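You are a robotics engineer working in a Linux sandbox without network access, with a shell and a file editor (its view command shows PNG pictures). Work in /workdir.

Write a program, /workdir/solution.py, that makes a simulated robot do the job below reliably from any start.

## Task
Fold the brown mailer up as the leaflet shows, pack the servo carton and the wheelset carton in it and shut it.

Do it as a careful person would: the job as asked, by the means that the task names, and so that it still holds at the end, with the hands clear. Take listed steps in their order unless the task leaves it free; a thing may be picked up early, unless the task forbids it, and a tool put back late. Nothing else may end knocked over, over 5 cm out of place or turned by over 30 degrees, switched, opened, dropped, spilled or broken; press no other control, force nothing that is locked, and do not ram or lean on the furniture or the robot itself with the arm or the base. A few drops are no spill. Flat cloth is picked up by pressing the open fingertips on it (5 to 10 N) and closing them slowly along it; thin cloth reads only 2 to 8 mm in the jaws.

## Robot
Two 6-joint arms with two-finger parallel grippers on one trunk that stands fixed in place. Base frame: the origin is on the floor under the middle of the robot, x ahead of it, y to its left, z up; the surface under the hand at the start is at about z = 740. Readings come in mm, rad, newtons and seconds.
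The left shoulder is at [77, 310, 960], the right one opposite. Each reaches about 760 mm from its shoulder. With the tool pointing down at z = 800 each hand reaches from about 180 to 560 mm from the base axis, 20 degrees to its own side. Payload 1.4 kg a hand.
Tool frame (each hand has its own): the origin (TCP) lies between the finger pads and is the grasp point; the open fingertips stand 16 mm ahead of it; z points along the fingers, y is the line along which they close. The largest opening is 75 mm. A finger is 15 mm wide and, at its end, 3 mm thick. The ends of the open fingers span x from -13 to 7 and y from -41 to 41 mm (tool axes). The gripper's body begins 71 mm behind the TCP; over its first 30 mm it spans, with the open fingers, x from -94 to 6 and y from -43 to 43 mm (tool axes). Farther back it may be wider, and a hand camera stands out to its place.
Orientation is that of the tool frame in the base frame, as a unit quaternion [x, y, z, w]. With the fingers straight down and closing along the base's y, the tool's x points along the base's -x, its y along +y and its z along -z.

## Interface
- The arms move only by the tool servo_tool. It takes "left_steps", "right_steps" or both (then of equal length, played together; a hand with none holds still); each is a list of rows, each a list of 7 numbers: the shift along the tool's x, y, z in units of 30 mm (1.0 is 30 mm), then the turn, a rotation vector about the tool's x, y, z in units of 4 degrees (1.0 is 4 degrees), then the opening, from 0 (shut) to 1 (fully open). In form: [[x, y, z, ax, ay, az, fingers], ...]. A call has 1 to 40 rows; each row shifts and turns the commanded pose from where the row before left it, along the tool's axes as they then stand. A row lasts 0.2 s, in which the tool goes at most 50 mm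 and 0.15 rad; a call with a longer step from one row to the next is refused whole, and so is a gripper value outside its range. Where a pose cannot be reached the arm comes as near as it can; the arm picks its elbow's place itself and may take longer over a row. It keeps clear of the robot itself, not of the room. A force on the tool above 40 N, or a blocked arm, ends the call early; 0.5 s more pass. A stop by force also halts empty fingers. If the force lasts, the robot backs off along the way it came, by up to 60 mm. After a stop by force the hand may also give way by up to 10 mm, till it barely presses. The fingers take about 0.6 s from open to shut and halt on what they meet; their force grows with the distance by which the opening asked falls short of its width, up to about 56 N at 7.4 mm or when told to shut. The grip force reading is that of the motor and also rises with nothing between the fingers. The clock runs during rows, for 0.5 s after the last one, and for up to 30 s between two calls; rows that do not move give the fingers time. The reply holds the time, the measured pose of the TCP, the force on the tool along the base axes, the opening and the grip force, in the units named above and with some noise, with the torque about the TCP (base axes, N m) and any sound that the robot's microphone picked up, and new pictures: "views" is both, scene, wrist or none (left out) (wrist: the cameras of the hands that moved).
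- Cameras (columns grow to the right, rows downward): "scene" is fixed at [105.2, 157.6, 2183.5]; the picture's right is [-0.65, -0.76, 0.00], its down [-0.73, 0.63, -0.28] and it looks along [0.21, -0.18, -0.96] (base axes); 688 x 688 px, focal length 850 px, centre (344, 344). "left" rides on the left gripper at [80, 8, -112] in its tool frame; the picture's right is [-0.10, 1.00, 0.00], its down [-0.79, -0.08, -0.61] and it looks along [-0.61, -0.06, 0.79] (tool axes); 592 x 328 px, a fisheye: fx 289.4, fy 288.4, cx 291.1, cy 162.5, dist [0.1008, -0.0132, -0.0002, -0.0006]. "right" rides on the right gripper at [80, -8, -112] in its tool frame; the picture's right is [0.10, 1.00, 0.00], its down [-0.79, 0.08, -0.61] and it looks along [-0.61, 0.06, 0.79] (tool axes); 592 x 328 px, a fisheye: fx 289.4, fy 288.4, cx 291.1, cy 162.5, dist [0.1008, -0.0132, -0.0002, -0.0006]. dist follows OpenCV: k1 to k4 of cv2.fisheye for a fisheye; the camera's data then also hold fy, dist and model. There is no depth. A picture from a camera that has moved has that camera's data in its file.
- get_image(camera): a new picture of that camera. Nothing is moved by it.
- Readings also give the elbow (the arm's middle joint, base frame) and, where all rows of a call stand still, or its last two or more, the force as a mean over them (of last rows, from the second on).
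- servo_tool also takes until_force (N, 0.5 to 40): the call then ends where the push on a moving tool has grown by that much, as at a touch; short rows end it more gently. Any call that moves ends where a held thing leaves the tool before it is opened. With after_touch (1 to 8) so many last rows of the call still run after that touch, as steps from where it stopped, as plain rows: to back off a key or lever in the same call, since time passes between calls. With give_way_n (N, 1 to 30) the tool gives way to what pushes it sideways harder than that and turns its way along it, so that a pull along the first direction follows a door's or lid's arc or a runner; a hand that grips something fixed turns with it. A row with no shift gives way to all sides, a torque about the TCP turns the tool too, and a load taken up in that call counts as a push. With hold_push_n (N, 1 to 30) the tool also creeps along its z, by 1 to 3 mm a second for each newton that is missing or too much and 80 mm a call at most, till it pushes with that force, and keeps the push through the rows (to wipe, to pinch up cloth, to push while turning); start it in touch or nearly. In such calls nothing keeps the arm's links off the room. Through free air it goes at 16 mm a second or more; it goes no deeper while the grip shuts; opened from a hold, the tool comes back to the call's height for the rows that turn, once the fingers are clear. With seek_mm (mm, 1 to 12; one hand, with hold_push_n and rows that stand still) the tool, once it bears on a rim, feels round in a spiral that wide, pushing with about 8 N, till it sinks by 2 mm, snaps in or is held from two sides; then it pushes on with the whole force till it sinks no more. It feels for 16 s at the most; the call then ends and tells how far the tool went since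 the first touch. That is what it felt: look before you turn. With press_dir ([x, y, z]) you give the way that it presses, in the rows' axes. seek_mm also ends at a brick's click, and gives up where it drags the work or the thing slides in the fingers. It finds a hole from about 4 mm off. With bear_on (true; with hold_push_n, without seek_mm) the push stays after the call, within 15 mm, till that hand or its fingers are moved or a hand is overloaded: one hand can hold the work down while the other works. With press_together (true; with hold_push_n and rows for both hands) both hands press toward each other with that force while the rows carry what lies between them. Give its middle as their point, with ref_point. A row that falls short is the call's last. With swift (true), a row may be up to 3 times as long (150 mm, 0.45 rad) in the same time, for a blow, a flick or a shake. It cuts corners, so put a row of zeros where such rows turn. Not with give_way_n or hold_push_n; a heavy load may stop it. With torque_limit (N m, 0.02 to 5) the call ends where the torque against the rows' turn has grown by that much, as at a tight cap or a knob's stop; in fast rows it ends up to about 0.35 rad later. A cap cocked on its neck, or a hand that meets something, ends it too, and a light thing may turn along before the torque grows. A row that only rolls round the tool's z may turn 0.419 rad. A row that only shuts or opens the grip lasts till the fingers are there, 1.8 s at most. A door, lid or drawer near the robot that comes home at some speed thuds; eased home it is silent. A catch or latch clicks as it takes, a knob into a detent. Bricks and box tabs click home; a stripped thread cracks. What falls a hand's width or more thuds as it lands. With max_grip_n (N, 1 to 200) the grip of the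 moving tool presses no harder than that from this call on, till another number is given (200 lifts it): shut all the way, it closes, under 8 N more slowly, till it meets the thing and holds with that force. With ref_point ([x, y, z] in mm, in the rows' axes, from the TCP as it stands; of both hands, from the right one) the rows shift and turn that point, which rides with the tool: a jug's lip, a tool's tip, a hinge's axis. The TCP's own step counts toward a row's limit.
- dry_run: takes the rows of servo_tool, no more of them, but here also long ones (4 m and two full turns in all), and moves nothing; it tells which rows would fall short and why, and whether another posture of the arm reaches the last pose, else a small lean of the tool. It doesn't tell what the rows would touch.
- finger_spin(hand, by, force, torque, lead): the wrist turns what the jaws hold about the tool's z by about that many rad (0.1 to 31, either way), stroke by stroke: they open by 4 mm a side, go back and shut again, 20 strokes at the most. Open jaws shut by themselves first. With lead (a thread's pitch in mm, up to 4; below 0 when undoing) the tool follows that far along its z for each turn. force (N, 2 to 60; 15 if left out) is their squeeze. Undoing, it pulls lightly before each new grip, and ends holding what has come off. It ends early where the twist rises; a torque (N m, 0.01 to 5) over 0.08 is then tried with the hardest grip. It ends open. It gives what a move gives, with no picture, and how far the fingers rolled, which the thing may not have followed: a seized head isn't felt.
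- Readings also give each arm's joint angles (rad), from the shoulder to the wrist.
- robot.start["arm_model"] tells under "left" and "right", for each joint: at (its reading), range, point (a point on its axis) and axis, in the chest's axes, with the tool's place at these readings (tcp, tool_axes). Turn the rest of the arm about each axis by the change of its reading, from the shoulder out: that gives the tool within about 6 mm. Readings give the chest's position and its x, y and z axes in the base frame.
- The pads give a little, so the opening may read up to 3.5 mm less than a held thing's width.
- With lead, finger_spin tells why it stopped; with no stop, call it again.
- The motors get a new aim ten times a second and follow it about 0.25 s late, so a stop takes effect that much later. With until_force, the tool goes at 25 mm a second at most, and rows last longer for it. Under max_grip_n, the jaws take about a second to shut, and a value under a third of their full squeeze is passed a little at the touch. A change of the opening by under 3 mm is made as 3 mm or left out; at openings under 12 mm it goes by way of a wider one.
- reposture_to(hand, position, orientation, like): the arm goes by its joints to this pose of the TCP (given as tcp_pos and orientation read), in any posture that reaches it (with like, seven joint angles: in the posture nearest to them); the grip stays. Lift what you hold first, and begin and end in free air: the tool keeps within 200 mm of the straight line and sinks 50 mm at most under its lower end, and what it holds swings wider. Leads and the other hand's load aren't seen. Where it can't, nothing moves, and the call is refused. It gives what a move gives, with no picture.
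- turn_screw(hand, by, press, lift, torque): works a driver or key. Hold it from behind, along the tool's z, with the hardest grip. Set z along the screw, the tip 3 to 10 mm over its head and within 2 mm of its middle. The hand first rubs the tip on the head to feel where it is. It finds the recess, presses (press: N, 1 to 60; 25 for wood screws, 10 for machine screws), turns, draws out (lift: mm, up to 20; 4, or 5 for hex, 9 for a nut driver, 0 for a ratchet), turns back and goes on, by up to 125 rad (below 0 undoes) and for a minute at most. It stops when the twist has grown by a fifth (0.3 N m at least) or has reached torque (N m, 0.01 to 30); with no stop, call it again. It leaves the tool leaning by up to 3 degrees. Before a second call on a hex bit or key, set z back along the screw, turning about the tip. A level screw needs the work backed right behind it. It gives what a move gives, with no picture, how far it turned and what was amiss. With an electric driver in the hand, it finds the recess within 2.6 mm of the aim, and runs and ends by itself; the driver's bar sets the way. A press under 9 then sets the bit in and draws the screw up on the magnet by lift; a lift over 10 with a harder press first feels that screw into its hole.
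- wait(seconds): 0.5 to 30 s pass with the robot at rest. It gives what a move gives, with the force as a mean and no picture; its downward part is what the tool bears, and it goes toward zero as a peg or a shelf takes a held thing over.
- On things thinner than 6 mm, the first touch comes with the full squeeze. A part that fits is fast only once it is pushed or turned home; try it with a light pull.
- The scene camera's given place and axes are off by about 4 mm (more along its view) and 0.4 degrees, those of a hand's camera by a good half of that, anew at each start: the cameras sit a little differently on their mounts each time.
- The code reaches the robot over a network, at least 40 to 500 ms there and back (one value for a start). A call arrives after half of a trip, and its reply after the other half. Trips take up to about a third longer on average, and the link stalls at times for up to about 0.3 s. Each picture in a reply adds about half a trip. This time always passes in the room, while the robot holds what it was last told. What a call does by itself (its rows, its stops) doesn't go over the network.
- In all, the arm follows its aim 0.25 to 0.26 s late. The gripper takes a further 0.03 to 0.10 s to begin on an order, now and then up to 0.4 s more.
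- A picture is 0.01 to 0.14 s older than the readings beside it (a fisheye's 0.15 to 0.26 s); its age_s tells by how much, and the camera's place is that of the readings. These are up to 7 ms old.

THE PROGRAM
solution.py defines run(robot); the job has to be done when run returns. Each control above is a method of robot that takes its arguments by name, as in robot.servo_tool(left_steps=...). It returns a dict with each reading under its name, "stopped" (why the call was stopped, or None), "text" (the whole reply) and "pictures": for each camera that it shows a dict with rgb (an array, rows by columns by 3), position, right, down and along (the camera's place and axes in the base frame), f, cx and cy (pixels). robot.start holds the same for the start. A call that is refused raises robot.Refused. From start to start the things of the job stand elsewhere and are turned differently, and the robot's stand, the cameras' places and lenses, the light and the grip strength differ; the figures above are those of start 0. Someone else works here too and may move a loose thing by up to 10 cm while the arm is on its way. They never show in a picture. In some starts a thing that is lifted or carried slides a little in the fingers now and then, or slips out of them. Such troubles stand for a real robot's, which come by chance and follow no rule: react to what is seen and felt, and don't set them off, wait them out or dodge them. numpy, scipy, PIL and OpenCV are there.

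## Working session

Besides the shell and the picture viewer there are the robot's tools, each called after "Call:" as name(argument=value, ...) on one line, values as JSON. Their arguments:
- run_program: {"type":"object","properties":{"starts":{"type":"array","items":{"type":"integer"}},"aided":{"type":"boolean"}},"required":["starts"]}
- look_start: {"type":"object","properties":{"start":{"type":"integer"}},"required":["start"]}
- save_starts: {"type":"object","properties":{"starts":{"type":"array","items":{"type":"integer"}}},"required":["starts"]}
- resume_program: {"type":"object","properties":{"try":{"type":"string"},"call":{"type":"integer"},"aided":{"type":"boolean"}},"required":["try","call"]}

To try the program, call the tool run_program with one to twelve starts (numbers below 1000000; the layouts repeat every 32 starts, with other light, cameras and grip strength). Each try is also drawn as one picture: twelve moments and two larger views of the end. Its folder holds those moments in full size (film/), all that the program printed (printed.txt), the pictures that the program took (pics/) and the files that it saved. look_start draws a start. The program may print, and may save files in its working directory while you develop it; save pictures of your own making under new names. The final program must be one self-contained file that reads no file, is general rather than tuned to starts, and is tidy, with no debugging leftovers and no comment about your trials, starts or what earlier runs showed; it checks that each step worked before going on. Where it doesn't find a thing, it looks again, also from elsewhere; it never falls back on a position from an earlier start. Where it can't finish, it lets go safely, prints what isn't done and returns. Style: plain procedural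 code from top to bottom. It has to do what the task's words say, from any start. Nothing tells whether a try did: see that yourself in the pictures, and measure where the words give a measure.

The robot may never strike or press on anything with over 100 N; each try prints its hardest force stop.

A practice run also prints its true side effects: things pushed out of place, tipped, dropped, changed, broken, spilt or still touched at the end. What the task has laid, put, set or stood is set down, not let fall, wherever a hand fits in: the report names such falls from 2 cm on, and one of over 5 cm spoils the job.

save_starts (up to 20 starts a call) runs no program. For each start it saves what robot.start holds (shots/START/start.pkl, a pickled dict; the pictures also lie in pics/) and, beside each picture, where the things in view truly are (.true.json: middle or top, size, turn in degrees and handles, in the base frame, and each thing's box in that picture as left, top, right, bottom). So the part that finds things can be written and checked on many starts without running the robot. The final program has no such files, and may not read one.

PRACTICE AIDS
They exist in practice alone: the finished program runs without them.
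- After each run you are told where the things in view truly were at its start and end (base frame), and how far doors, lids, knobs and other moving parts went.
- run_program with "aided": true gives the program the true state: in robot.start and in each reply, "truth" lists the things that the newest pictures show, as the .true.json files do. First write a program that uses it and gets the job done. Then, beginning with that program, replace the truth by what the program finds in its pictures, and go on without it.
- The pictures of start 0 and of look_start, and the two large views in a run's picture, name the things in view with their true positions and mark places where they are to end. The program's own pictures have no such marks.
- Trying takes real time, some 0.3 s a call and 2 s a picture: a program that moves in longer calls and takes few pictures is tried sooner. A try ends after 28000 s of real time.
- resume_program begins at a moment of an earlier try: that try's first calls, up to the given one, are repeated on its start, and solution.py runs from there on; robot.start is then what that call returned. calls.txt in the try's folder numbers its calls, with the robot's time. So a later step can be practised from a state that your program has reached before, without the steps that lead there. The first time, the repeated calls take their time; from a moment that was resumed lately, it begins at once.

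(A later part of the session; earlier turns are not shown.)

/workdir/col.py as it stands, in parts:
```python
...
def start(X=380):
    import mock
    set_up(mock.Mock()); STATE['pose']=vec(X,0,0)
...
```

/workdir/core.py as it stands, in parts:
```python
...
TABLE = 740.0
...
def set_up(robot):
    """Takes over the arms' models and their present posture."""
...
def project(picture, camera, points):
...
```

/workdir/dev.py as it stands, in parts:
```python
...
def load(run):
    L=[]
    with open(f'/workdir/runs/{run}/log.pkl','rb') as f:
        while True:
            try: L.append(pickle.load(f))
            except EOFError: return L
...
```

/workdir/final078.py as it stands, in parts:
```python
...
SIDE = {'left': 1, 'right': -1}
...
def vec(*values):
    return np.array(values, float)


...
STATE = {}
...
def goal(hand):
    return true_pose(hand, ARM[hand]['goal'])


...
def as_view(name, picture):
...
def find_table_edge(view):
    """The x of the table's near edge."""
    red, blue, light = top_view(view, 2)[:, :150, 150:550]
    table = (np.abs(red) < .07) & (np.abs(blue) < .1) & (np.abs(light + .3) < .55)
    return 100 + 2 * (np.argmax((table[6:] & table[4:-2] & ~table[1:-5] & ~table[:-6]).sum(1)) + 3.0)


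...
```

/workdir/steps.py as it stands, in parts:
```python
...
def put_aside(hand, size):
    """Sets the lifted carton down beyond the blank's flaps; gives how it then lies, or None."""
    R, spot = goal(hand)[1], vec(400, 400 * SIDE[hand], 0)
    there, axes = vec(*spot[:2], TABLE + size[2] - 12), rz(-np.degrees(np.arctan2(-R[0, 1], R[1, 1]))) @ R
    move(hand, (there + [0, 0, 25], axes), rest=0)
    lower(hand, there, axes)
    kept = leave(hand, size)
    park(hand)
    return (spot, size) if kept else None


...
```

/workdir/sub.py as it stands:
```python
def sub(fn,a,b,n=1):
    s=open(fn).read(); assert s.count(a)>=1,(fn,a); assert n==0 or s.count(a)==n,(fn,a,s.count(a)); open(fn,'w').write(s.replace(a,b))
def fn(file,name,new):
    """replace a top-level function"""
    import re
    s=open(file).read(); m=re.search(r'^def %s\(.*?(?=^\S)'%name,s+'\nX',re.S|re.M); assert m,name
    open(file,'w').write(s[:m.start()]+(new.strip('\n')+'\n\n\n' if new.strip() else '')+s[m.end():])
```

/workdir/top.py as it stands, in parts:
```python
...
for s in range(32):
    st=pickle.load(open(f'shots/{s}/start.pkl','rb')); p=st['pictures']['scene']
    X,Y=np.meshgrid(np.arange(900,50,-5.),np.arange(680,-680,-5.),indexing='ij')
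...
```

View /workdir/runs/078_start4025/film.png

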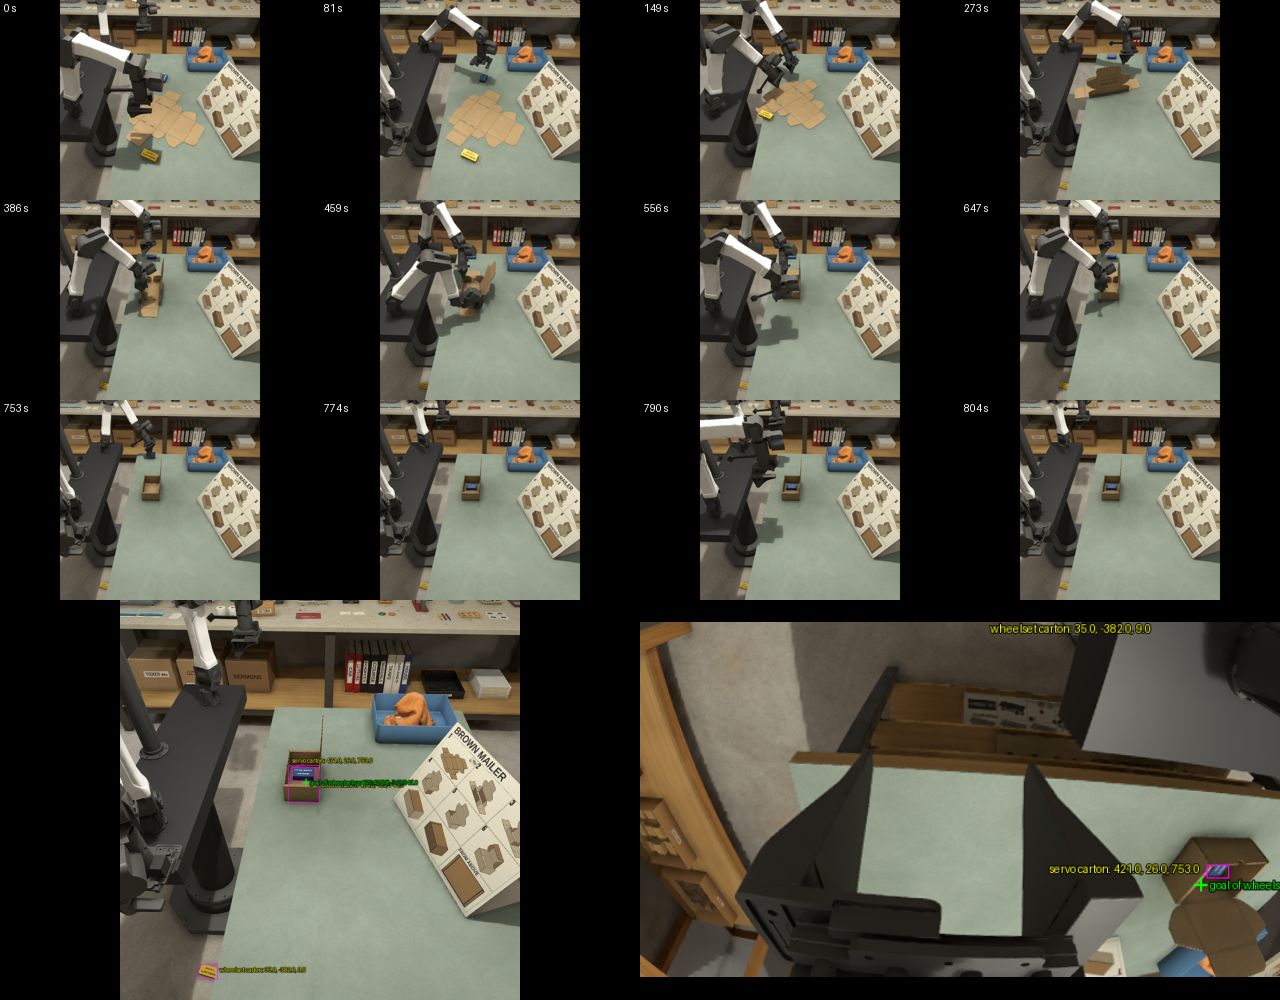

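```bash
cd /workdir && python3 -c "
from PIL import Image, ImageDraw
ims=[('%s'%n, Image.open('runs/078_start4025/pics/%s_scene.png'%n).convert('RGB')) for n in ('024','041','057','060','069','076','085','092')]
W=Image.new('RGB',(4*460,2*460))
for k,(n,im) in enumerate(ims):
    im=im.resize((460,460)); ImageDraw.Draw(im).text((5,5),n,fill='red'); W.paste(im,(k%4*460,k//4*460))
W.save('v/a.png')
"; cat sight.py; sed -n 20,95p runs/078_start4025/calls.txt | tr '\n' ';'
```

```text
from core import *
from scipy.optimize import least_squares

# ---------------------------------------------------------------- finding things

CARTONS = {'servo carton': vec(72, 44, 20), 'wheelset carton': vec(80, 38, 19)}


def snap(*names):
    """New pictures, each with its camera's true pose and its colours less the table's."""
    return [as_view(name, STATE['robot'].get_image(camera=name)['pictures'][name]) for name in names]


def hidden(picture, camera):
    """The pixels that the arms cover, taken as rods that taper from one radius to another."""
    mask = np.zeros(picture['rgb'].shape[:2], 'u1')
    for hand, s in SIDE.items():
        tcp, R, axes, (_, shoulder, elbow, wrist, motor, flange) = nominal_pose(hand, joints(hand) + ARM[hand]['errors'][:6], True)
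        crank = elbow + .2 * (wrist - elbow) + .3 * np.cross(wrist - elbow, axes[2])
        rods = [(shoulder, elbow, 48, 56), (elbow, crank, 56, 52), (crank, wrist, 44, 38), (wrist, flange, 42, 40),
                (motor, 1.4 * motor - .4 * flange, 44, 44), (flange, tcp + R @ vec(-45, 0, -100), 40, 44)]
        parts = [((0, 0, -135), (85, 8 * s, -118), 12, 24)]
        for side in (1, -1):
            jaw = side * (STATE['reply'][hand + '_width'] / 2 + 4)
            parts += [((-75, 22 * side, -90), (-12, 22 * side, -90), 32, 32), ((-38, jaw, -55), (0, jaw, 10), 38, 10)]
        for a, b, first, last in rods + [(tcp + R @ a, tcp + R @ b, *radii) for a, b, *radii in parts]:
            for middle, radius in zip(np.linspace(a, b, 12), np.linspace(first, last, 12)):
                depth = (middle - camera[0]) @ camera[1][:, 2]
                if depth > 2 * radius:
                    cv2.circle(mask, np.int32(project(picture, camera, middle)).tolist(), int(picture['f'] * radius / depth), 1, -1)
    return mask > 0


def as_view(name, picture):
    camera = scene_camera(picture) if name == 'scene' else true_camera(name, joints(name))
    tones = np.dstack(colours(picture))
    if name == 'scene':
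        tones[hidden(picture, camera)] = 9
    X, Y = np.mgrid[340:700:8, -460:460:8]
    uv = project(picture, camera, np.dstack([X, Y, X * 0 + TABLE]).reshape(-1, 3)).astype(int)
    uv = uv[((uv >= 0) & (uv < tones.shape[1::-1])).all(1)]
    samples = tones[uv[:, 1], uv[:, 0]]
    samples = np.vstack([samples[samples[:, 0] < 9], tones[0, :1]])
    samples = samples[samples[:, 2] >= np.median(samples[:, 2]) - .7]
    table = np.median(samples[samples[:, 0] <= np.percentile(samples[:, 0], 50)], 0)
    tones -= table.astype('f4')
    glare = (picture['rgb'][..., 0] > 248) & (tones[..., 1] > -.3)
    tones[glare, 0] = np.maximum(tones[glare, 0], -1.15 * tones[glare, 1])
    return dict(picture=picture, camera=camera, tones=tones)


def top_view(view, step):
    """A view's tones on the table's plane; rows run along x from 100, columns along y from -700."""
    X, Y = np.mgrid[100:860:step, -700:700:step]
    uv = project(view['picture'], view['camera'], np.dstack([X, Y, X * 0 + TABLE])).astype('f4')
    return cv2.remap(view['tones'], uv[..., 0], uv[..., 1], cv2.INTER_LINEAR, borderValue=(9, 9, 9)).transpose(2, 0, 1)


def on_table(view, points):
    """Where the camera's rays through these points meet the table."""
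    eye = view['camera'][0]
    return eye[:2] + (points - eye)[..., :2] * (eye[2] - TABLE) / np.maximum(eye[2] - points[..., 2:], 10)


def find_table_edge(view):
    """The x of the table's near edge."""
    red, blue, light = top_view(view, 2)[:, :150, 150:550]
    table = (np.abs(red) < .07) & (np.abs(blue) < .1) & (np.abs(light + .3) < .55)
    return 100 + 2 * (np.argmax((table[6:] & table[4:-2] & ~table[1:-5] & ~table[:-6]).sum(1)) + 3.0)


def carton_patches(view, name):
    """Outlines, on the table's plane, of the patches that have a carton's colour."""
    red, blue, light = top_view(view, 1.5)
    tint = np.minimum(blue - red, 2.5 * blue) if name == 'servo carton' else np.minimum(-1.25 * blue - 1.5 * red, -blue)
    mask = tint > np.where(light > .08, .1, .2)
    mask = cv2.morphologyEx(mask.astype('u1'), cv2.MORPH_CLOSE, np.ones((7, 7)))
    mask = cv2.morphologyEx(mask, cv2.MORPH_OPEN, np.ones((3, 3)))
    outlines = [np.float32(c[:, 0, ::-1] * 1.5 + [100, -700]) for c in cv2.findContours(mask, cv2.RETR_EXTERNAL, cv2.CHAIN_APPROX_NONE)[0]]
    return [outline for outline in outlines if 300 < cv2.contourArea(outline) < 12000]


def find_carton(name, views):
    """A carton's pose and its size as it lies, from the view that shows it best, or None."""
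    rays = np.transpose(arc(0, 0, 1, 0, 345, 24))
    corners = np.array([(x, y, z) for x in (-.5, .5) for y in (-.5, .5) for z in (0, 1)])
    best = (2.5, None)
    for view in views:
        for outline in carton_patches(view, name):
            box = cv2.boxPoints(cv2.minAreaRect(outline))
            long = max(np.diff(box[:3], axis=0), key=np.linalg.norm)
            for doubt, order in ((0, [0, 1, 2]), (1, [0, 2, 1]), (1.5, [1, 2, 0])):
                size = CARTONS[name][order]

                def misfit(pose):
                    origin, axes = frame(pose)
                    return (on_table(view, origin + corners * size @ axes.T) @ rays).max(0) - (outline @ rays).max(0)

                for spin in (0, 60, 120):
                    fit = least_squares(misfit, [*box.mean(0), np.degrees(np.arctan2(long[1], long[0])) + spin], max_nfev=12)
                    error = doubt + fit.fun.std() + max(abs(fit.fun.mean() - 1) - 2, 0)
                    if error < best[0]:
                        best = error, (fit.x, size); STATE['mean']=fit.fun.mean()
    STATE['carton_fit'] = best[0]
    return best[1]


def card_map(view, centre):
    """For each square millimetre round a place: 1 where the view shows card, -1 where table, 0 where anything else."""
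    X, Y = np.mgrid[-380:380, -380:380] + np.reshape(centre, (2, 1, 1))
    uv = project(view['picture'], view['camera'], np.dstack([X, Y, X * 0 + TABLE])).astype('f4')
    red, blue, light = cv2.remap(view['tones'], uv[..., 0], uv[..., 1], cv2.INTER_LINEAR, borderValue=(9, 9, 9)).transpose(2, 0, 1)
    known = (np.abs(blue + .9 * red) < .085 + .35 * np.clip(red, 0, 1)) & (np.abs(red - .2) < .3) & (light > -1.3)
    known &= X > STATE['edge'] + 3
    return np.float32(np.clip((red - .12) / .08, -1, 1) * known)


def silhouette(view, centre, pose, folds):
    """The mailer's shape on that map."""
    origin, axes = frame(pose)
    mask = np.zeros((760, 760), 'u1')
    for name, (R, t) in fold_up(folds).items():
        spots = on_table(view, SLABS[name] @ (axes @ R).T + origin + axes @ t) - centre + 380
        cv2.fillConvexPoly(mask, cv2.convexHull(np.int32(spots[:, ::-1] * 16)), 1, shift=4)
    return mask


def search_mailer(view, folds, angles):
    """The mailer's rough pose, wherever it lies."""
    centre = vec(430, -30)
    cards = np.pad(cv2.resize(card_map(view, centre), (152, 152), interpolation=cv2.INTER_AREA), 52)
    best = (-np.inf, None)
    for angle in angles:
        shape = cv2.resize(np.float32(silhouette(view, centre, (*centre, angle), folds)), (152, 152), interpolation=cv2.INTER_AREA)
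        pattern = 2 * shape - cv2.dilate(shape, np.ones((7, 7)))
        _, score, _, (column, row) = cv2.minMaxLoc(cv2.matchTemplate(cards, pattern, cv2.TM_CCORR))
        if score > best[0]:
            best = score, vec(*(centre + 5 * vec(row - 52, column - 52)), wrap(angle))
    return best[1]


def fit_mailer(view, pose, folds, loose):
    """The pose and the loose creases' angles that explain a view best, with their cost and the area left unexplained."""
    centre = np.round(pose[:2])
    cards = card_map(view, centre)
    start = np.r_[pose, [folds.get(name, 0) for name in loose]]
    spread = np.r_[8, 8, 4, list(loose.values())]

    def cost(x):
        mask = silhouette(view, centre, x[:3], {**folds, **dict(zip(loose, x[3:]))})
        return 25 * (((x - start) / spread) ** 2).sum() - cv2.mean(cards, mask)[0] * cv2.countNonZero(mask)

    x, least = start, cost(start)
    for step in np.geomspace(1.6, .04, 9):
        for _ in range(6):
            before = x
            for change in [*np.diag(spread * step), None]:
                change = x - before if change is None else change
                for trial in (x + change, x - change):
                    value = cost(trial)
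                    if value < least - 1e-6:
                        x, least = trial, value
                        break
            if x is before:
                break
    folds = {**folds, **dict(zip(loose, x[3:]))}
    mask = silhouette(view, centre, x[:3], folds)
    near = cv2.dilate(mask, np.ones((61, 61)))
    wrong = np.uint8(np.where(mask, cards < -.5, near & (cards > .5)))
    STATE['dbg'] = cards, mask
    return dict(pose=x[:3], folds=folds, cost=least, wrong=cv2.countNonZero(cv2.erode(wrong, np.ones((5, 5)))))
20 84.0 s servo_tool;21 88.1 s servo_tool;22 89.5 s servo_tool;23 93.7 s servo_tool;24 94.6 s servo_tool;25 96.2 s servo_tool;26 97.8 s servo_tool;27 99.5 s servo_tool;28 102.9 s servo_tool;29 103.2 s get_image;30 106.6 s servo_tool;31 106.9 s get_image;32 108.8 s servo_tool;33 110.0 s servo_tool;34 114.5 s servo_tool;35 115.9 s servo_tool;36 117.5 s servo_tool;37 118.4 s servo_tool;38 120.0 s servo_tool;39 121.4 s servo_tool;40 123.2 s servo_tool;41 126.6 s servo_tool;42 126.8 s get_image;43 133.7 s servo_tool;44 133.9 s get_image;45 135.3 s servo_tool;46 136.7 s servo_tool;47 137.9 s servo_tool;48 144.1 s servo_tool;49 145.4 s servo_tool;50 146.5 s servo_tool;51 148.3 s servo_tool;52 148.6 s get_image;53 151.2 s servo_tool;54 152.6 s servo_tool;55 153.7 s servo_tool;56 156.8 s servo_tool;57 158.6 s servo_tool;58 158.8 s get_image;59 160.7 s servo_tool;60 162.1 s servo_tool;61 163.2 s servo_tool;62 165.3 s servo_tool;63 166.6 s servo_tool;64 167.7 s servo_tool;65 169.5 s servo_tool;66 169.8 s get_image;67 171.8 s servo_tool;68 175.2 s servo_tool;69 176.4 s servo_tool;70 177.7 s servo_tool;71 179.7 s servo_tool;72 180.0 s get_image;73 181.6 s servo_tool;74 183.6 s servo_tool;75 186.4 s servo_tool;76 188.5 s servo_tool;77 189.9 s servo_tool;78 191.8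 s servo_tool;79 194.8 s servo_tool;80 196.0 s servo_tool;81 197.1 s servo_tool;82 198.3 s servo_tool;83 199.9 s servo_tool;84 201.9 s servo_tool;85 203.8 s servo_tool;86 204.9 s servo_tool;87 206.3 s servo_tool;88 208.3 s servo_tool;89 211.3 s servo_tool;90 220.0 s wait;91 222.8 s servo_tool;92 223.1 s get_image;93 228.1 s servo_tool;94 229.2 s servo_tool;95 230.6 s servo_tool;
```

View /workdir/v/a.png

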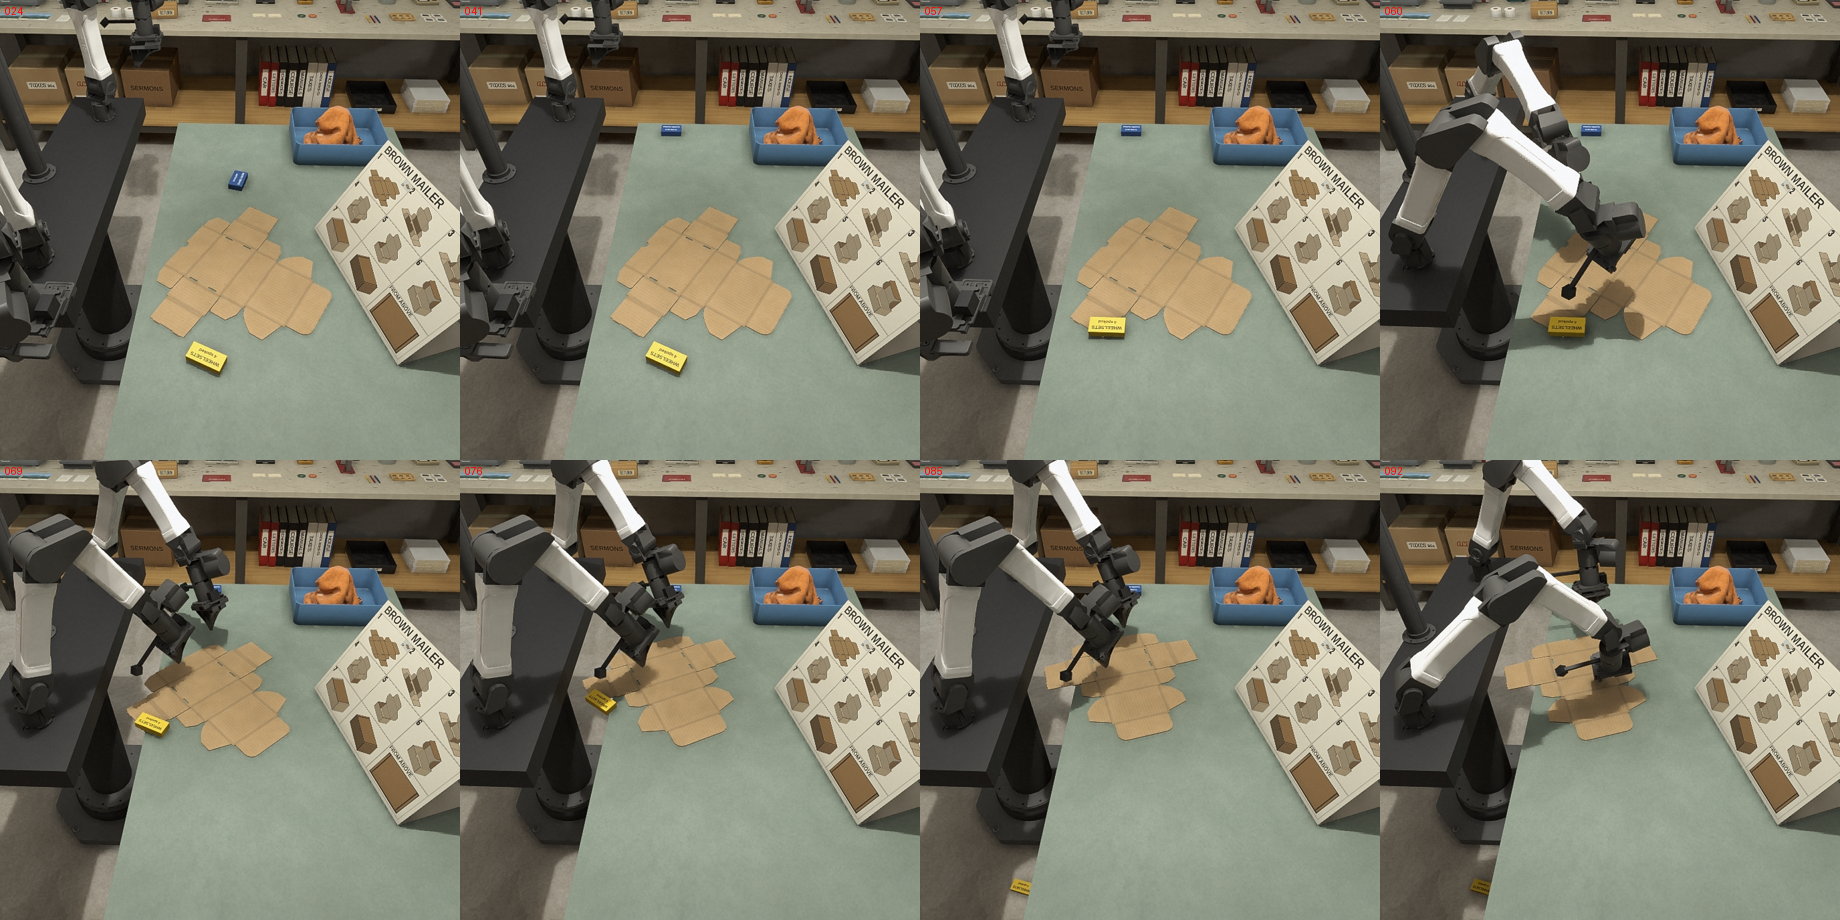

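```bash
cd /workdir && ls shots | tr '\n' ' '; ls shots/2000 shots/2000/pics; python3 -c "
import json
d=json.load(open('shots/2000/pics/000_scene.true.json')); print(json.dumps(d)[:900])"; cat off.py | head -80; cat dev.py | head -120
```

```text
0 1 10 11 12 13 14 15 16 17 18 19 2 20 2000 2001 2002 2003 2004 2005 2006 2007 2008 2009 2010 2011 2012 2013 2014 2015 2016 2017 2018 2019 2020 2021 2022 2023 2024 2025 2026 2027 2028 2029 2030 2031 2032 2033 2034 2035 2036 2037 2038 2039 2040 2041 2042 2043 2044 2045 2046 2047 2048 2049 2050 2051 2052 2053 2054 2055 2056 2057 2058 2059 21 22 23 24 25 26 27 28 29 3 30 31 4 5 6 7 8 9 shots/2000:
pics
start.pkl

shots/2000/pics:
000_left.json
000_left.png
000_left.true.json
000_right.json
000_right.png
000_right.true.json
000_scene.json
000_scene.png
000_scene.true.json
{"time_s": 0.0, "things": [{"name": "brown mailer", "centre": [442.0, 102.0, 741.0], "size": [176.0, 108.0, 3.0], "yaw": -66.0, "tilt": 0, "foot_top_z": [740.0, 743.0], "box": [261, 370, 393, 455]}, {"name": "servo carton", "centre": [467.0, 382.0, 750.0], "size": [72.0, 44.0, 20.0], "yaw": 45.0, "tilt": 0, "foot_top_z": [740.0, 760.0], "box": [163, 334, 172, 344]}, {"name": "brown mailer inside", "top": [446.0, 103.0, 743.0], "size": [132.0, 81.0], "yaw": -66.0}, {"name": "wheelset carton", "centre": [400.0, -220.0, 749.0], "size": [80.0, 38.0, 19.0], "yaw": -111.0, "tilt": 0, "foot_top_z": [740.0, 759.0], "box": [507, 498, 575, 562]}, {"name": "brown mailer left inner wall", "centre": [364.0, 277.0, 741.0], "handles": [[354.0, 299.0, 741.0]], "moves": "turns", "axis": [0.91, 0.41, 0.0], "pivot": [377.0, 248.0, 741.0], "now": 0.0, "shut_open": [90.0, 0.0], "box": [161, 389, 210, 455]}, 
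import os,sys,mock,core,dev,selfc,numpy as np
os.makedirs('/tmp/off',exist_ok=True); os.chdir('/tmp/off')
import plan,traceback
where=lambda:'>'.join(f'{f.name}:{f.lineno}' for f in traceback.extract_stack() if f.filename.endswith(('steps.py','solution.py')) and f.name not in ('run','job'))
FAR={}; goals={}; seq={}; orig=core.rows_for
def rows_for(hand,path):
    out=[]; seq[hand]=[]; goals[hand]=[e[:2] for e in path]
    for e in path: out+=orig(hand,[e]); seq[hand].append((core.ARM[hand]['aim'],e[1]))
    return out
core.rows_for=rows_for
servo=mock.Mock.servo_tool
def servo_tool(s,**k):
    if seq:
        n=max(map(len,seq.values())); get=lambda h,i:seq[h][i] if h in seq else (core.ARM[h]['aim'],core.ARM[h]['grip'])
        g=min((*selfc.gap(*get('left',i),*get('right',i)),i) for i in range(n))
        if g[0]<15: dev.say(s.n+1,'GAP',where(),g[0],g[1],f'row {g[2]}/{n}')
        for h in seq:
            B=np.array([selfc.balls(h,*a) for a in seq[h]]); x=(B[...,0]-selfc.RAD)[(np.abs(B[...,1])<170)&(B[...,2]<1000)]
            if len(x) and x.min()<165: dev.say(s.n+1,'BODY',h,x.min())
        for h in seq:
            for i,(q,g) in enumerate(goals[h]):
                p,R=core.true_pose(h,q); P=plan.shape(h,round(g,1))@R.T+p; P=P[P[:,2]<core.TABLE+150]
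                if len(P) and P[:,0].max()>555:
                    b=P[P[:,0].argmax()]; k_=where().split('>')[-2:]; k_=h[0]+' '+'>'.join(k_)
                    if b[0]>FAR.get(k_,[0])[0]: FAR[k_]=b-[0,0,core.TABLE]
        m_=core.STATE.pop('miss',0)
        if m_>2.5 and len(sys.argv)>3: dev.say(s.n+1,'REACH',where().split('>',1)[-1],'+'.join(h[0] for h in seq),round(m_),*[np.degrees(max((g[0] for g in goals[h]),key=lambda q:(np.maximum(core.ARM[h]['limits'][:,0]+[0,0,.52,0,0,0]-q,q-core.ARM[h]['limits'][:,1])).max())).round().astype(int) for h in seq])
        hits={}; o,A=core.frame(core.STATE.get('pose',s.p)); placed=core.fold_up(core.STATE.get('folds',{}))
        Rs=np.array([placed[n][0] for n in plan.NAMES]); ts=np.array([placed[n][1] for n in plan.NAMES])
        for h in seq:
            for i,(q,g) in enumerate(goals[h]):
                p,R=core.true_pose(h,q); L=plan.shape(h,round(g,1)); B=selfc.balls(h,q,g); kk=selfc.FR>0
                P=(np.vstack([L@R.T+p,B[kk]])-o)@A; rad=np.r_[np.zeros(len(L)),selfc.RAD[kk]+6]; back=np.r_[-L[:,2],np.full(kk.sum(),300)]
                X=np.einsum('pnj,pjk->pnk',P[None]-ts[:,None],Rs); ij=np.clip(X[...,:2]+350.5,0,699).astype(int)
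                D=np.hypot(plan.MAPS[np.arange(len(Rs))[:,None],ij[...,0],ij[...,1]],np.maximum(np.abs(X[...,2]-1.5)-1.5,0))-rad
                D=np.vstack([D,P[:,2]-rad])
                for part,m,lim in (('fin',(back>30)&(back<86),int(os.environ.get('FL',2))),('body',(back>=86)&(back<300),int(os.environ.get('BL',7))),('arm',back==300,12)):
                    for j in np.nonzero(D[:,m].min(1)<lim)[0]:
                        key=f'{h[0]}.{part}:{(plan.AB+["T"])[j]}'; hits[key]=min(hits.get(key,(99,0)),(round(D[j,m].min()),i))
        if hits: dev.say(s.n+1,'HIT',where(),' '.join(f'{a}{b[0]}@{b[1]}/{n}' for a,b in hits.items()))
        seq.clear()
    return servo(s,**k)
mock.Mock.servo_tool=servo_tool
import steps,solution
if len(sys.argv)>3: steps.WORK=core.vec(*map(float,sys.argv[3].split(',')))
a=sys.argv[1].split(',') if len(sys.argv)>1 else [385]
m=mock.Mock(10,[float(x) for x in a]+[0]*(3-len(a)))
steps.survey=lambda:core.STATE.update(pose=m.p)
steps.look=lambda *a,**k:True
steps.shows_inside=lambda n,c:c!="scene"
def take(name,lean,found=None):
    h='left' if name[0]=='s' else 'right'; size=steps.CARTONS[name]; pose=found[0] if found else core.vec(480,300*core.SIDE[h],40)
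    core.play({h:core.swing(h,*steps.over_carton(h,pose,lean,85),1)}); core.move(h,(*steps.over_carton(h,pose,lean,8),size[1]/75)); core.move(h,steps.over_carton(h,pose,lean,33)); return h,size
steps.take=take
drag=steps.drag
steps.drag=lambda t:(drag(t),core.STATE.update(pose=m.p))
solution.run(m)
print(''.join(l for l in open('notes.txt') if any(w in l for w in ('MISS','GAP','BODY','HIT','STOP','REACH')) or sys.argv[2:3]==['all'])); print('t',m.t)

for k,v in FAR.items(): print('FAR',k,v.round())
import pickle, os, json, time, copy, cv2, numpy as np
np.set_printoptions(precision=1,suppress=True,linewidth=220)
_f=None
def say(*a):
    global _f
    if _f is None: _f=open('notes.txt','w')
    print(*[round(float(x),1) if isinstance(x,(float,np.floating)) else x for x in a],file=_f,flush=True)
def pack(r):
    r=dict(r)
    if r.get('pictures'): r['pictures']={k:{**p,'rgb':cv2.imencode('.png',p['rgb'])[1]} for k,p in r['pictures'].items()}
    return r
def unpack(r):
    r=dict(r)
    if r.get('pictures'): r['pictures']={k:{**p,'rgb':cv2.imdecode(p['rgb'],1)} for k,p in r['pictures'].items()}
    return r
def load(run):
    L=[]
    with open(f'/workdir/runs/{run}/log.pkl','rb') as f:
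        while True:
            try: L.append(pickle.load(f))
            except EOFError: return L
class Rec:
    """Logs every reply; on a resumed try, serves the first replies from the earlier try's log."""
    def __init__(s,robot,run=None,call=0,watch=False):
        s.r=robot; s.Refused=getattr(robot,'Refused',Exception); s.n=0; s.truth={}; s.watch=watch; s.seen={}
        s.cache=load(run)[:call+1] if run and (robot is None or robot.start['t']>0) else []
        s.f=open('log.pkl','wb')
        s.start=unpack(s.cache[0][2]) if s.cache else robot.start
        s.note('start',{},s.start)
    def note(s,name,kw,r):
        pickle.dump((name,kw,pack(r)),s.f); s.f.flush()
        s.last=r
        if r.get('pictures'): s.fresh=set()
        for x in r.get('truth') or []:
            s.truth[x['name'].replace('brown mailer ','')]=x
            if r.get('pictures'): s.fresh.add(x['name'].replace('brown mailer ',''))
    def __getattr__(s,name):
        def call(**kw):
            s.n+=1
            if s.watch and name=='servo_tool' and any(not any(v[-1][:6]) for k,v in kw.items() if 'steps' in k): kw['views']=s.watch if isinstance(s.watch,str) else 'scene'
            if s.n<len(s.cache):
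                if s.cache[s.n][0]!=name: say('!! cache mismatch',s.n,name)
                elif any(np.shape(kw[k])!=np.shape(s.cache[s.n][1].get(k)) or np.abs(np.array(kw[k])-s.cache[s.n][1][k]).max()>.02 for k in kw if 'steps' in k): say('!! cache differs',s.n)
                r=unpack(s.cache[s.n][2])
            else: r=getattr(s.r,name)(**kw)
            s.note(name,kw,r)
            if s.watch and r.get('pictures'):
                f=s.folds(); ch={n:f[n] for n in f if abs(f[n]-s.seen.get(n,f[n]))>1.0}
                s.seen={**f,**s.seen,**ch}
                if ch: say(s.n,'~',' '.join(f"{''.join(w[0] for w in n.split()).upper()}={v:.0f}" for n,v in ch.items()))
            if r.get('stopped'): say('!! stopped',s.n,r['stopped'][:110])
            known=[l for l in r.get('text','').split('\n') if l and not l.startswith(('t:','left_','right_','chest','left joints','right joints','truth','stops so far','taken')) and 'stopped in row' not in l]
            if known and known!=['taken']: say('   >>',s.n,known)
            return r
        return call
    def angles(s):
        ab=lambda n:''.join(w[0] for w in n.split()).upper() if ' ' in n else n
        return ' '.join(f"{ab(n)}={x['now']:.1f}" for n,x in sorted(s.truth.items()) if 'now' in x and n in s.fresh and abs(x['now'])>1.5)
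    def pose(s):
        m=s.truth['brown mailer']; return np.array([*m['centre'][:2],(m['yaw']+270)%360-180])
    def folds(s):
        return {n:x['now'] for n,x in s.truth.items() if 'now' in x}
def force(hand):
    """Tip force (mailer frame) from the joints' deflection, less friction; the wrist counts most."""
    import core
    arm=core.ARM[hand]; q=np.array(core.STATE['reply'][hand+'_joint angles'])[core.JOINTS]
    p,R,axes,points=core.nominal_pose(hand,q,True); J=np.cross(axes,p+R@core.TIP-points)/1000
    tau=(arm['aim']-q-arm['sense']*core.FRICTION)*core.STIFFNESS; w=1/(core.FRICTION*core.STIFFNESS)
    F=np.linalg.lstsq(J*w[:,None],tau*w,rcond=None)[0]
    return core.frame(core.STATE['pose'])[1].T@F*np.array([1,core.SIDE[hand],1])
```

```bash
cd /workdir && cat > lay.py <<'E'
import json,pickle,numpy as np,cv2,core,sight,types
from core import *
rows=[]
for s in range(32):
    st=pickle.load(open(f'shots/{s}/start.pkl','rb'))
    core.set_up(types.SimpleNamespace(start=st))
    T={t['name']:t for t in json.load(open(f'shots/{s}/pics/000_scene.true.json'))['things']}
    view=sight.as_view('scene',st['pictures']['scene'])
    X,Y=np.mgrid[100:860:2,-800:800:2]
    uv=project(view['picture'],view['camera'],np.dstack([X,Y,X*0+TABLE])).astype('f4')
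    im=cv2.remap(st['pictures']['scene']['rgb'],uv[...,0],uv[...,1],cv2.INTER_LINEAR)
    im=np.ascontiguousarray(im)
    for y in (400,-400): cv2.circle(im,((y+800)//2,150),20,(255,0,0),2)
    im=np.ascontiguousarray(im[::-1,::-1]); cv2.putText(im,str(s),(5,30),0,1,(255,0,0),2)
    rows.append(cv2.resize(im,(480,228),interpolation=cv2.INTER_AREA))
    m=T.get('brown mailer')
    print(s,m and (m['centre'][:2],(m['yaw']+270)%360-180),*[T.get(n,{}).get('centre',[0,0])[:2] for n in sight.CARTONS],sight.find_table_edge(view))
W=np.vstack([np.hstack(rows[k:k+4]) for k in range(0,32,4)])
cv2.imwrite('v/a.png',W[...,::-1])
E
python3 lay.py
```

```text
0 ([372.0, -31.0], -31.0) [417.0, 243.0] [402.0, -308.0] 228.0
1 ([382.0, -14.0], -27.0) [351.0, 222.0] [403.0, -405.0] 168.0
2 ([355.0, 48.0], -36.0) [379.0, 344.0] [441.0, -266.0] 220.0
3 ([495.0, 23.0], -41.0) [496.0, 303.0] [497.0, -322.0] 282.0
4 ([435.0, 85.0], -34.0) [439.0, 381.0] [496.0, -269.0] 276.0
5 ([356.0, 49.0], 39.0) [370.0, 325.0] [469.0, -277.0] 216.0
6 ([398.0, -159.0], 4.0) [473.0, 222.0] [434.0, -493.0] 262.0
7 ([481.0, -68.0], -46.0) [471.0, 208.0] [485.0, -438.0] 334.0
8 ([328.0, 41.0], -19.0) [371.0, 369.0] [352.0, -263.0] 168.0
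9 ([364.0, -66.0], -43.0) [371.0, 270.0] [403.0, -418.0] 214.0
10 ([396.0, -86.0], 26.0) [446.0, 223.0] [441.0, -359.0] 280.0
11 ([433.0, -39.0], 76.0) [476.0, 360.0] [469.0, -250.0] 274.0
12 ([447.0, -134.0], 19.0) [408.0, 255.0] [438.0, -392.0] 224.0
13 ([443.0, -55.0], -151.0) [435.0, 250.0] [513.0, -416.0] 266.0
14 ([409.0, -73.0], 23.0) [427.0, 277.0] [406.0, -415.0] 212.0
15 ([466.0, -48.0], -12.0) [497.0, 254.0] [537.0, -374.0] 314.0
16 ([442.0, 102.0], 24.0) [467.0, 382.0] [400.0, -220.0] 222.0
17 ([456.0, -42.0], 17.0) [500.0, 311.0] [540.0, -382.0] 328.0
18 ([473.0, -92.0], 74.0) [474.0, 339.0] [429.0, -286.0] 268.0
19 ([381.0, -13.0], 48.0) [386.0, 301.0] [376.0, -370.0] 184.0
20 ([487.0, -42.0], -31.0) [502.0, 379.0] [507.0, -329.0] 268.0
21 ([475.0, -112.0], 109.0) [486.0, 265.0] [519.0, -386.0] 268.0
22 ([431.0, -123.0], -23.0) [489.0, 290.0] [483.0, -357.0] 316.0
23 ([453.0, -95.0], 34.0) [505.0, 189.0] [444.0, -339.0] 270.0
24 ([423.0, -75.0], 38.0) [387.0, 283.0] [434.0, -384.0] 222.0
25 ([462.0, -204.0], -31.0) [500.0, 124.0] [443.0, -469.0] 266.0
26 ([351.0, -41.0], 21.0) [402.0, 352.0] [425.0, -347.0] 222.0
27 ([379.0, 42.0], -37.0) [406.0, 344.0] [407.0, -269.0] 218.0
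28 ([416.0, 42.0], -27.0) [476.0, 350.0] [466.0, -245.0] 264.0
29 ([346.0, 86.0], 31.0) [350.0, 422.0] [372.0, -293.0] 168.0
30 ([427.0, -74.0], -24.0) [473.0, 327.0] [499.0, -349.0] 270.0
31 ([401.0, 11.0], 30.0) [390.0, 382.0] [397.0, -264.0] 210.0
```

View /workdir/v/a.png

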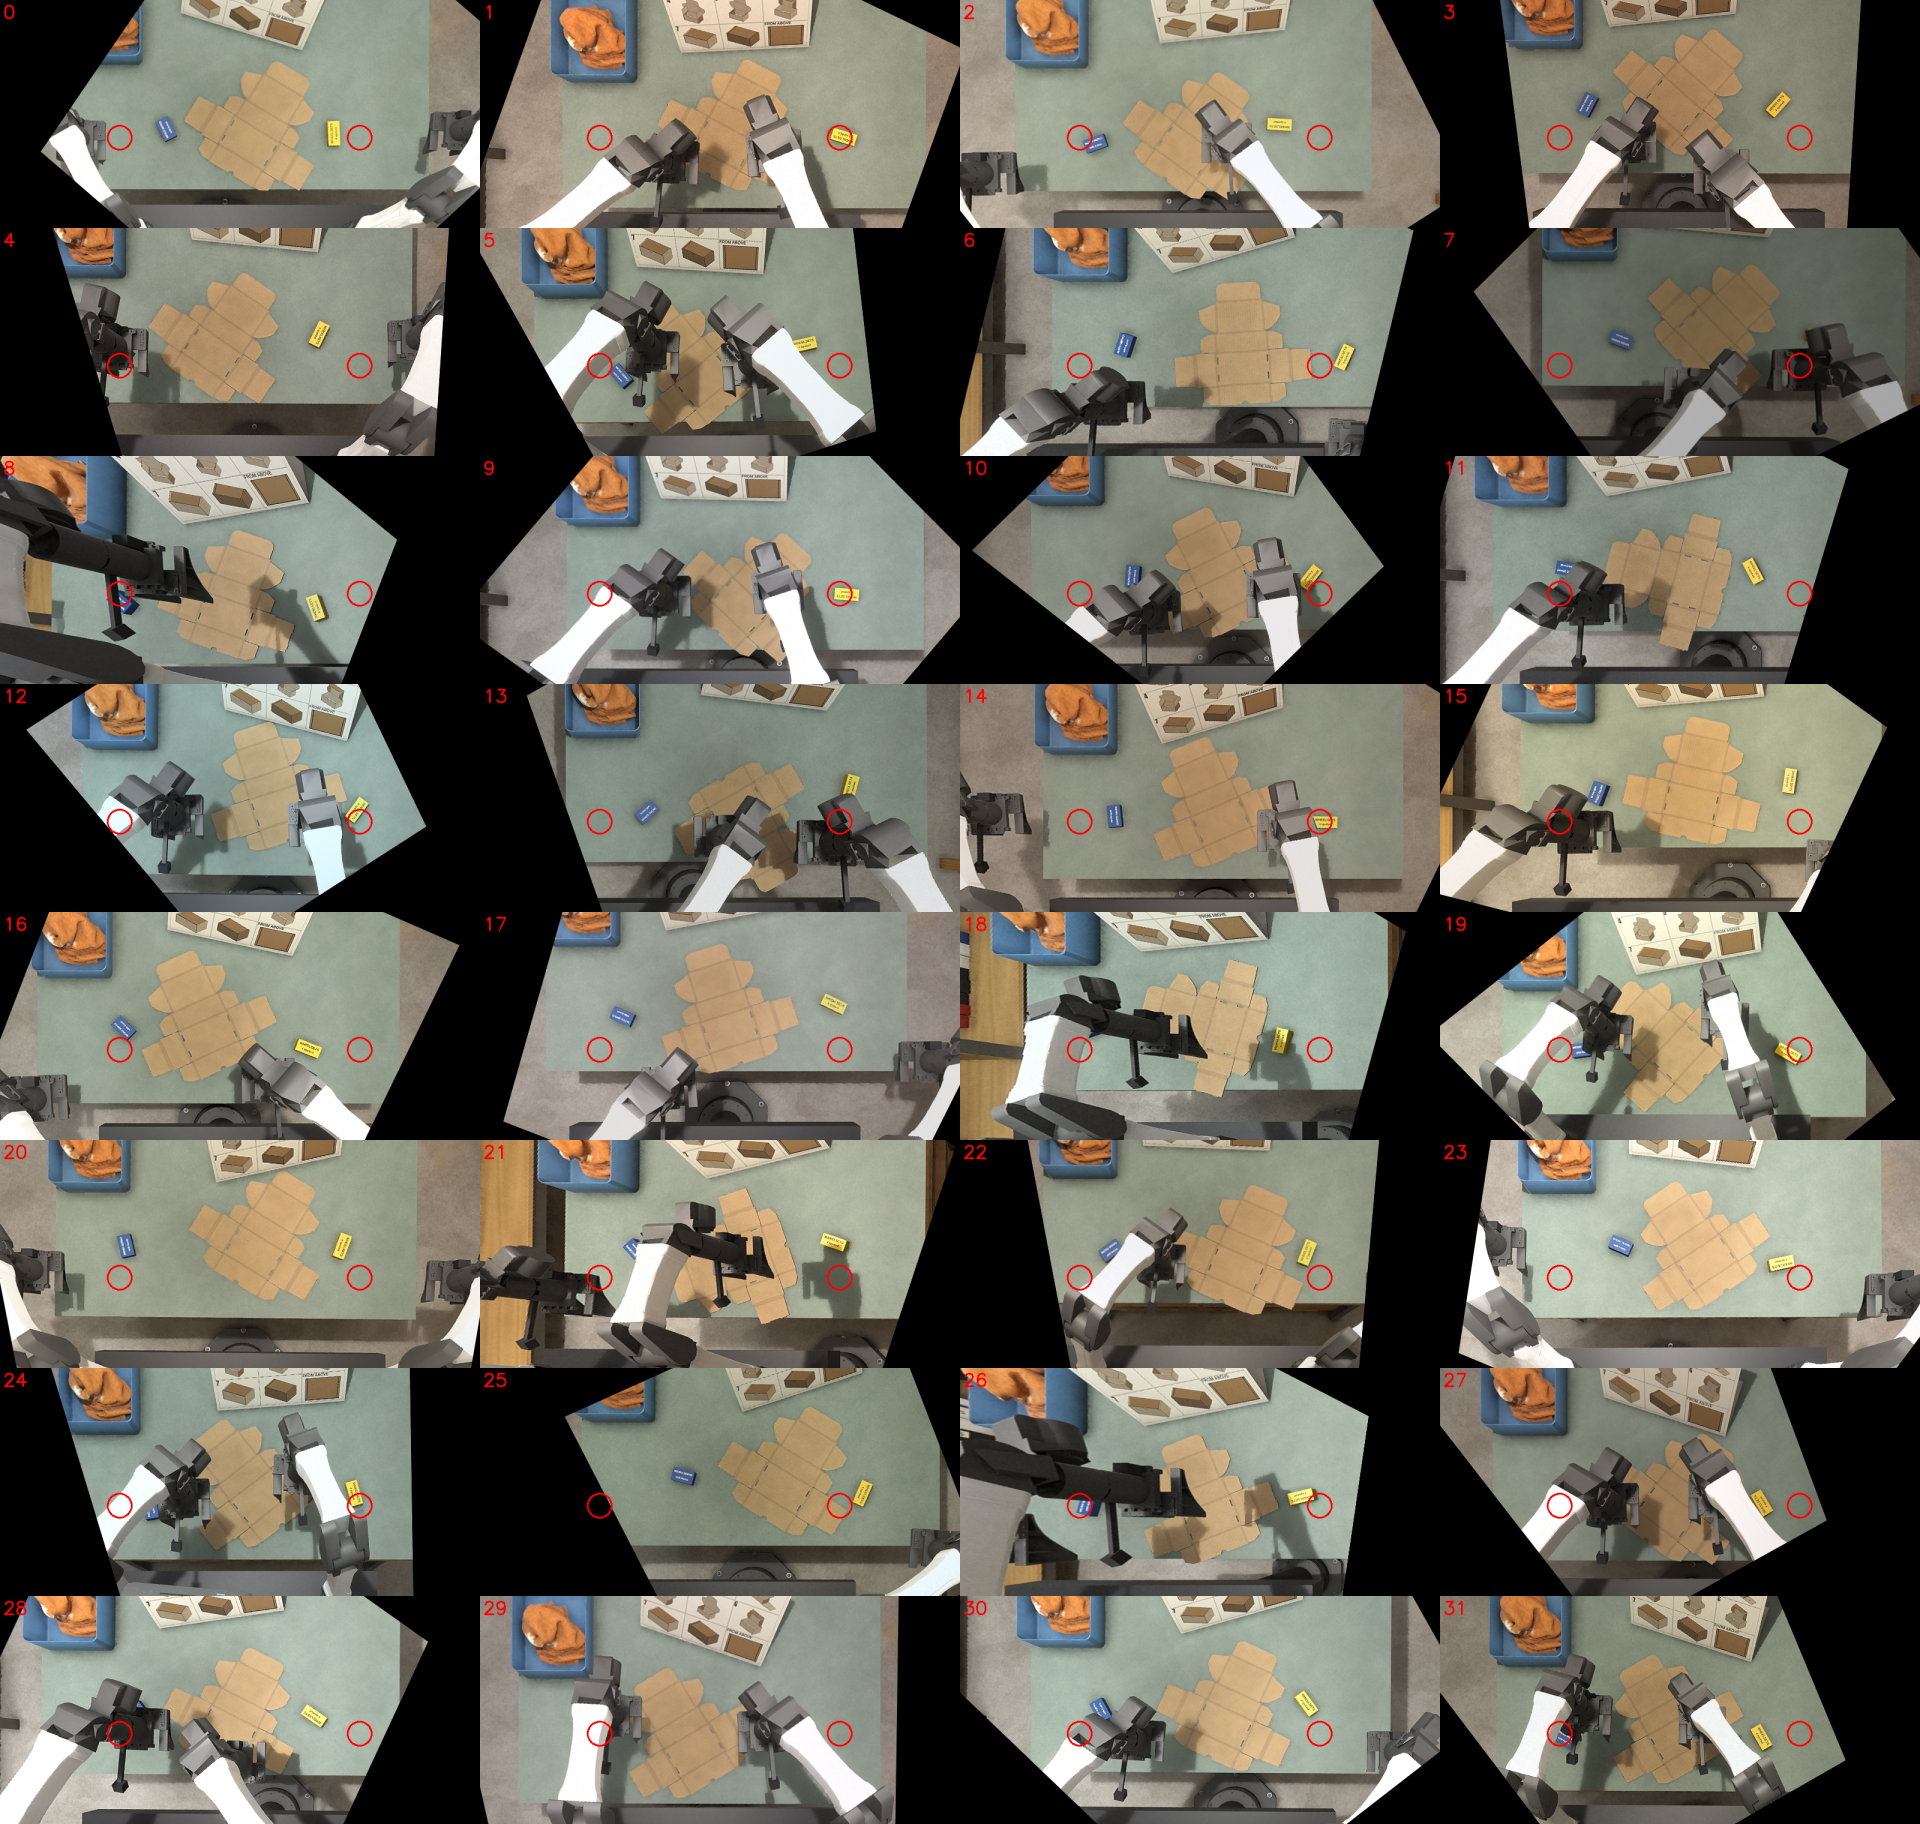

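```bash
cd /workdir && python3 - <<'E'
from sub import *
sub('steps.py', '''    """Sets the lifted carton down beyond the blank's flaps; gives how it then lies, or None."""
    R, spot = goal(hand)[1], vec(400, 400 * SIDE[hand], 0)
''', '''    """Sets the lifted carton down beyond the sweep of the blank's flaps; gives how it then lies, or None."""
    R, s = goal(hand)[1], SIDE[hand]
    spot = vec(400, s * max(400, s * STATE['pose'][1] + 345), 0)
''')
E
cat > ends.py <<'E'
"""Contact sheet of the ends of unaided runs: last film frame and the program's last low side view."""
import sys,glob,os
from PIL import Image, ImageDraw
runs=sorted(r for a in sys.argv[1:] for r in glob.glob(f'/workdir/runs/{a}*'))
W=Image.new('RGB',(2*960,(len(runs)+1)//2*330))
for k,r in enumerate(runs):
    f=Image.open(r+'/film.png').convert('RGB').crop((120,600,520,1000)).resize((330,330))
    p=sorted(glob.glob(r+'/pics/*_right.png'))[-1]
    x,y=k%2*960,k//2*330
    W.paste(f,(x,y)); W.paste(Image.open(p).convert('RGB'),(x+335,y)); ImageDraw.Draw(W).text((x+340,y+3),os.path.basename(r)+' '+os.path.basename(p),fill='red')
W.save('/workdir/v/a.png')
E
python3 ends.py 078; ls runs/078_start4002/film
```

```text
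00_0s.png
01_98s.png
02_269s.png
03_404s.png
04_528s.png
05_703s.png
06_724s.png
07_753s.png
08_805s.png
09_866s.png
10_936s.png
11_998s.png
```

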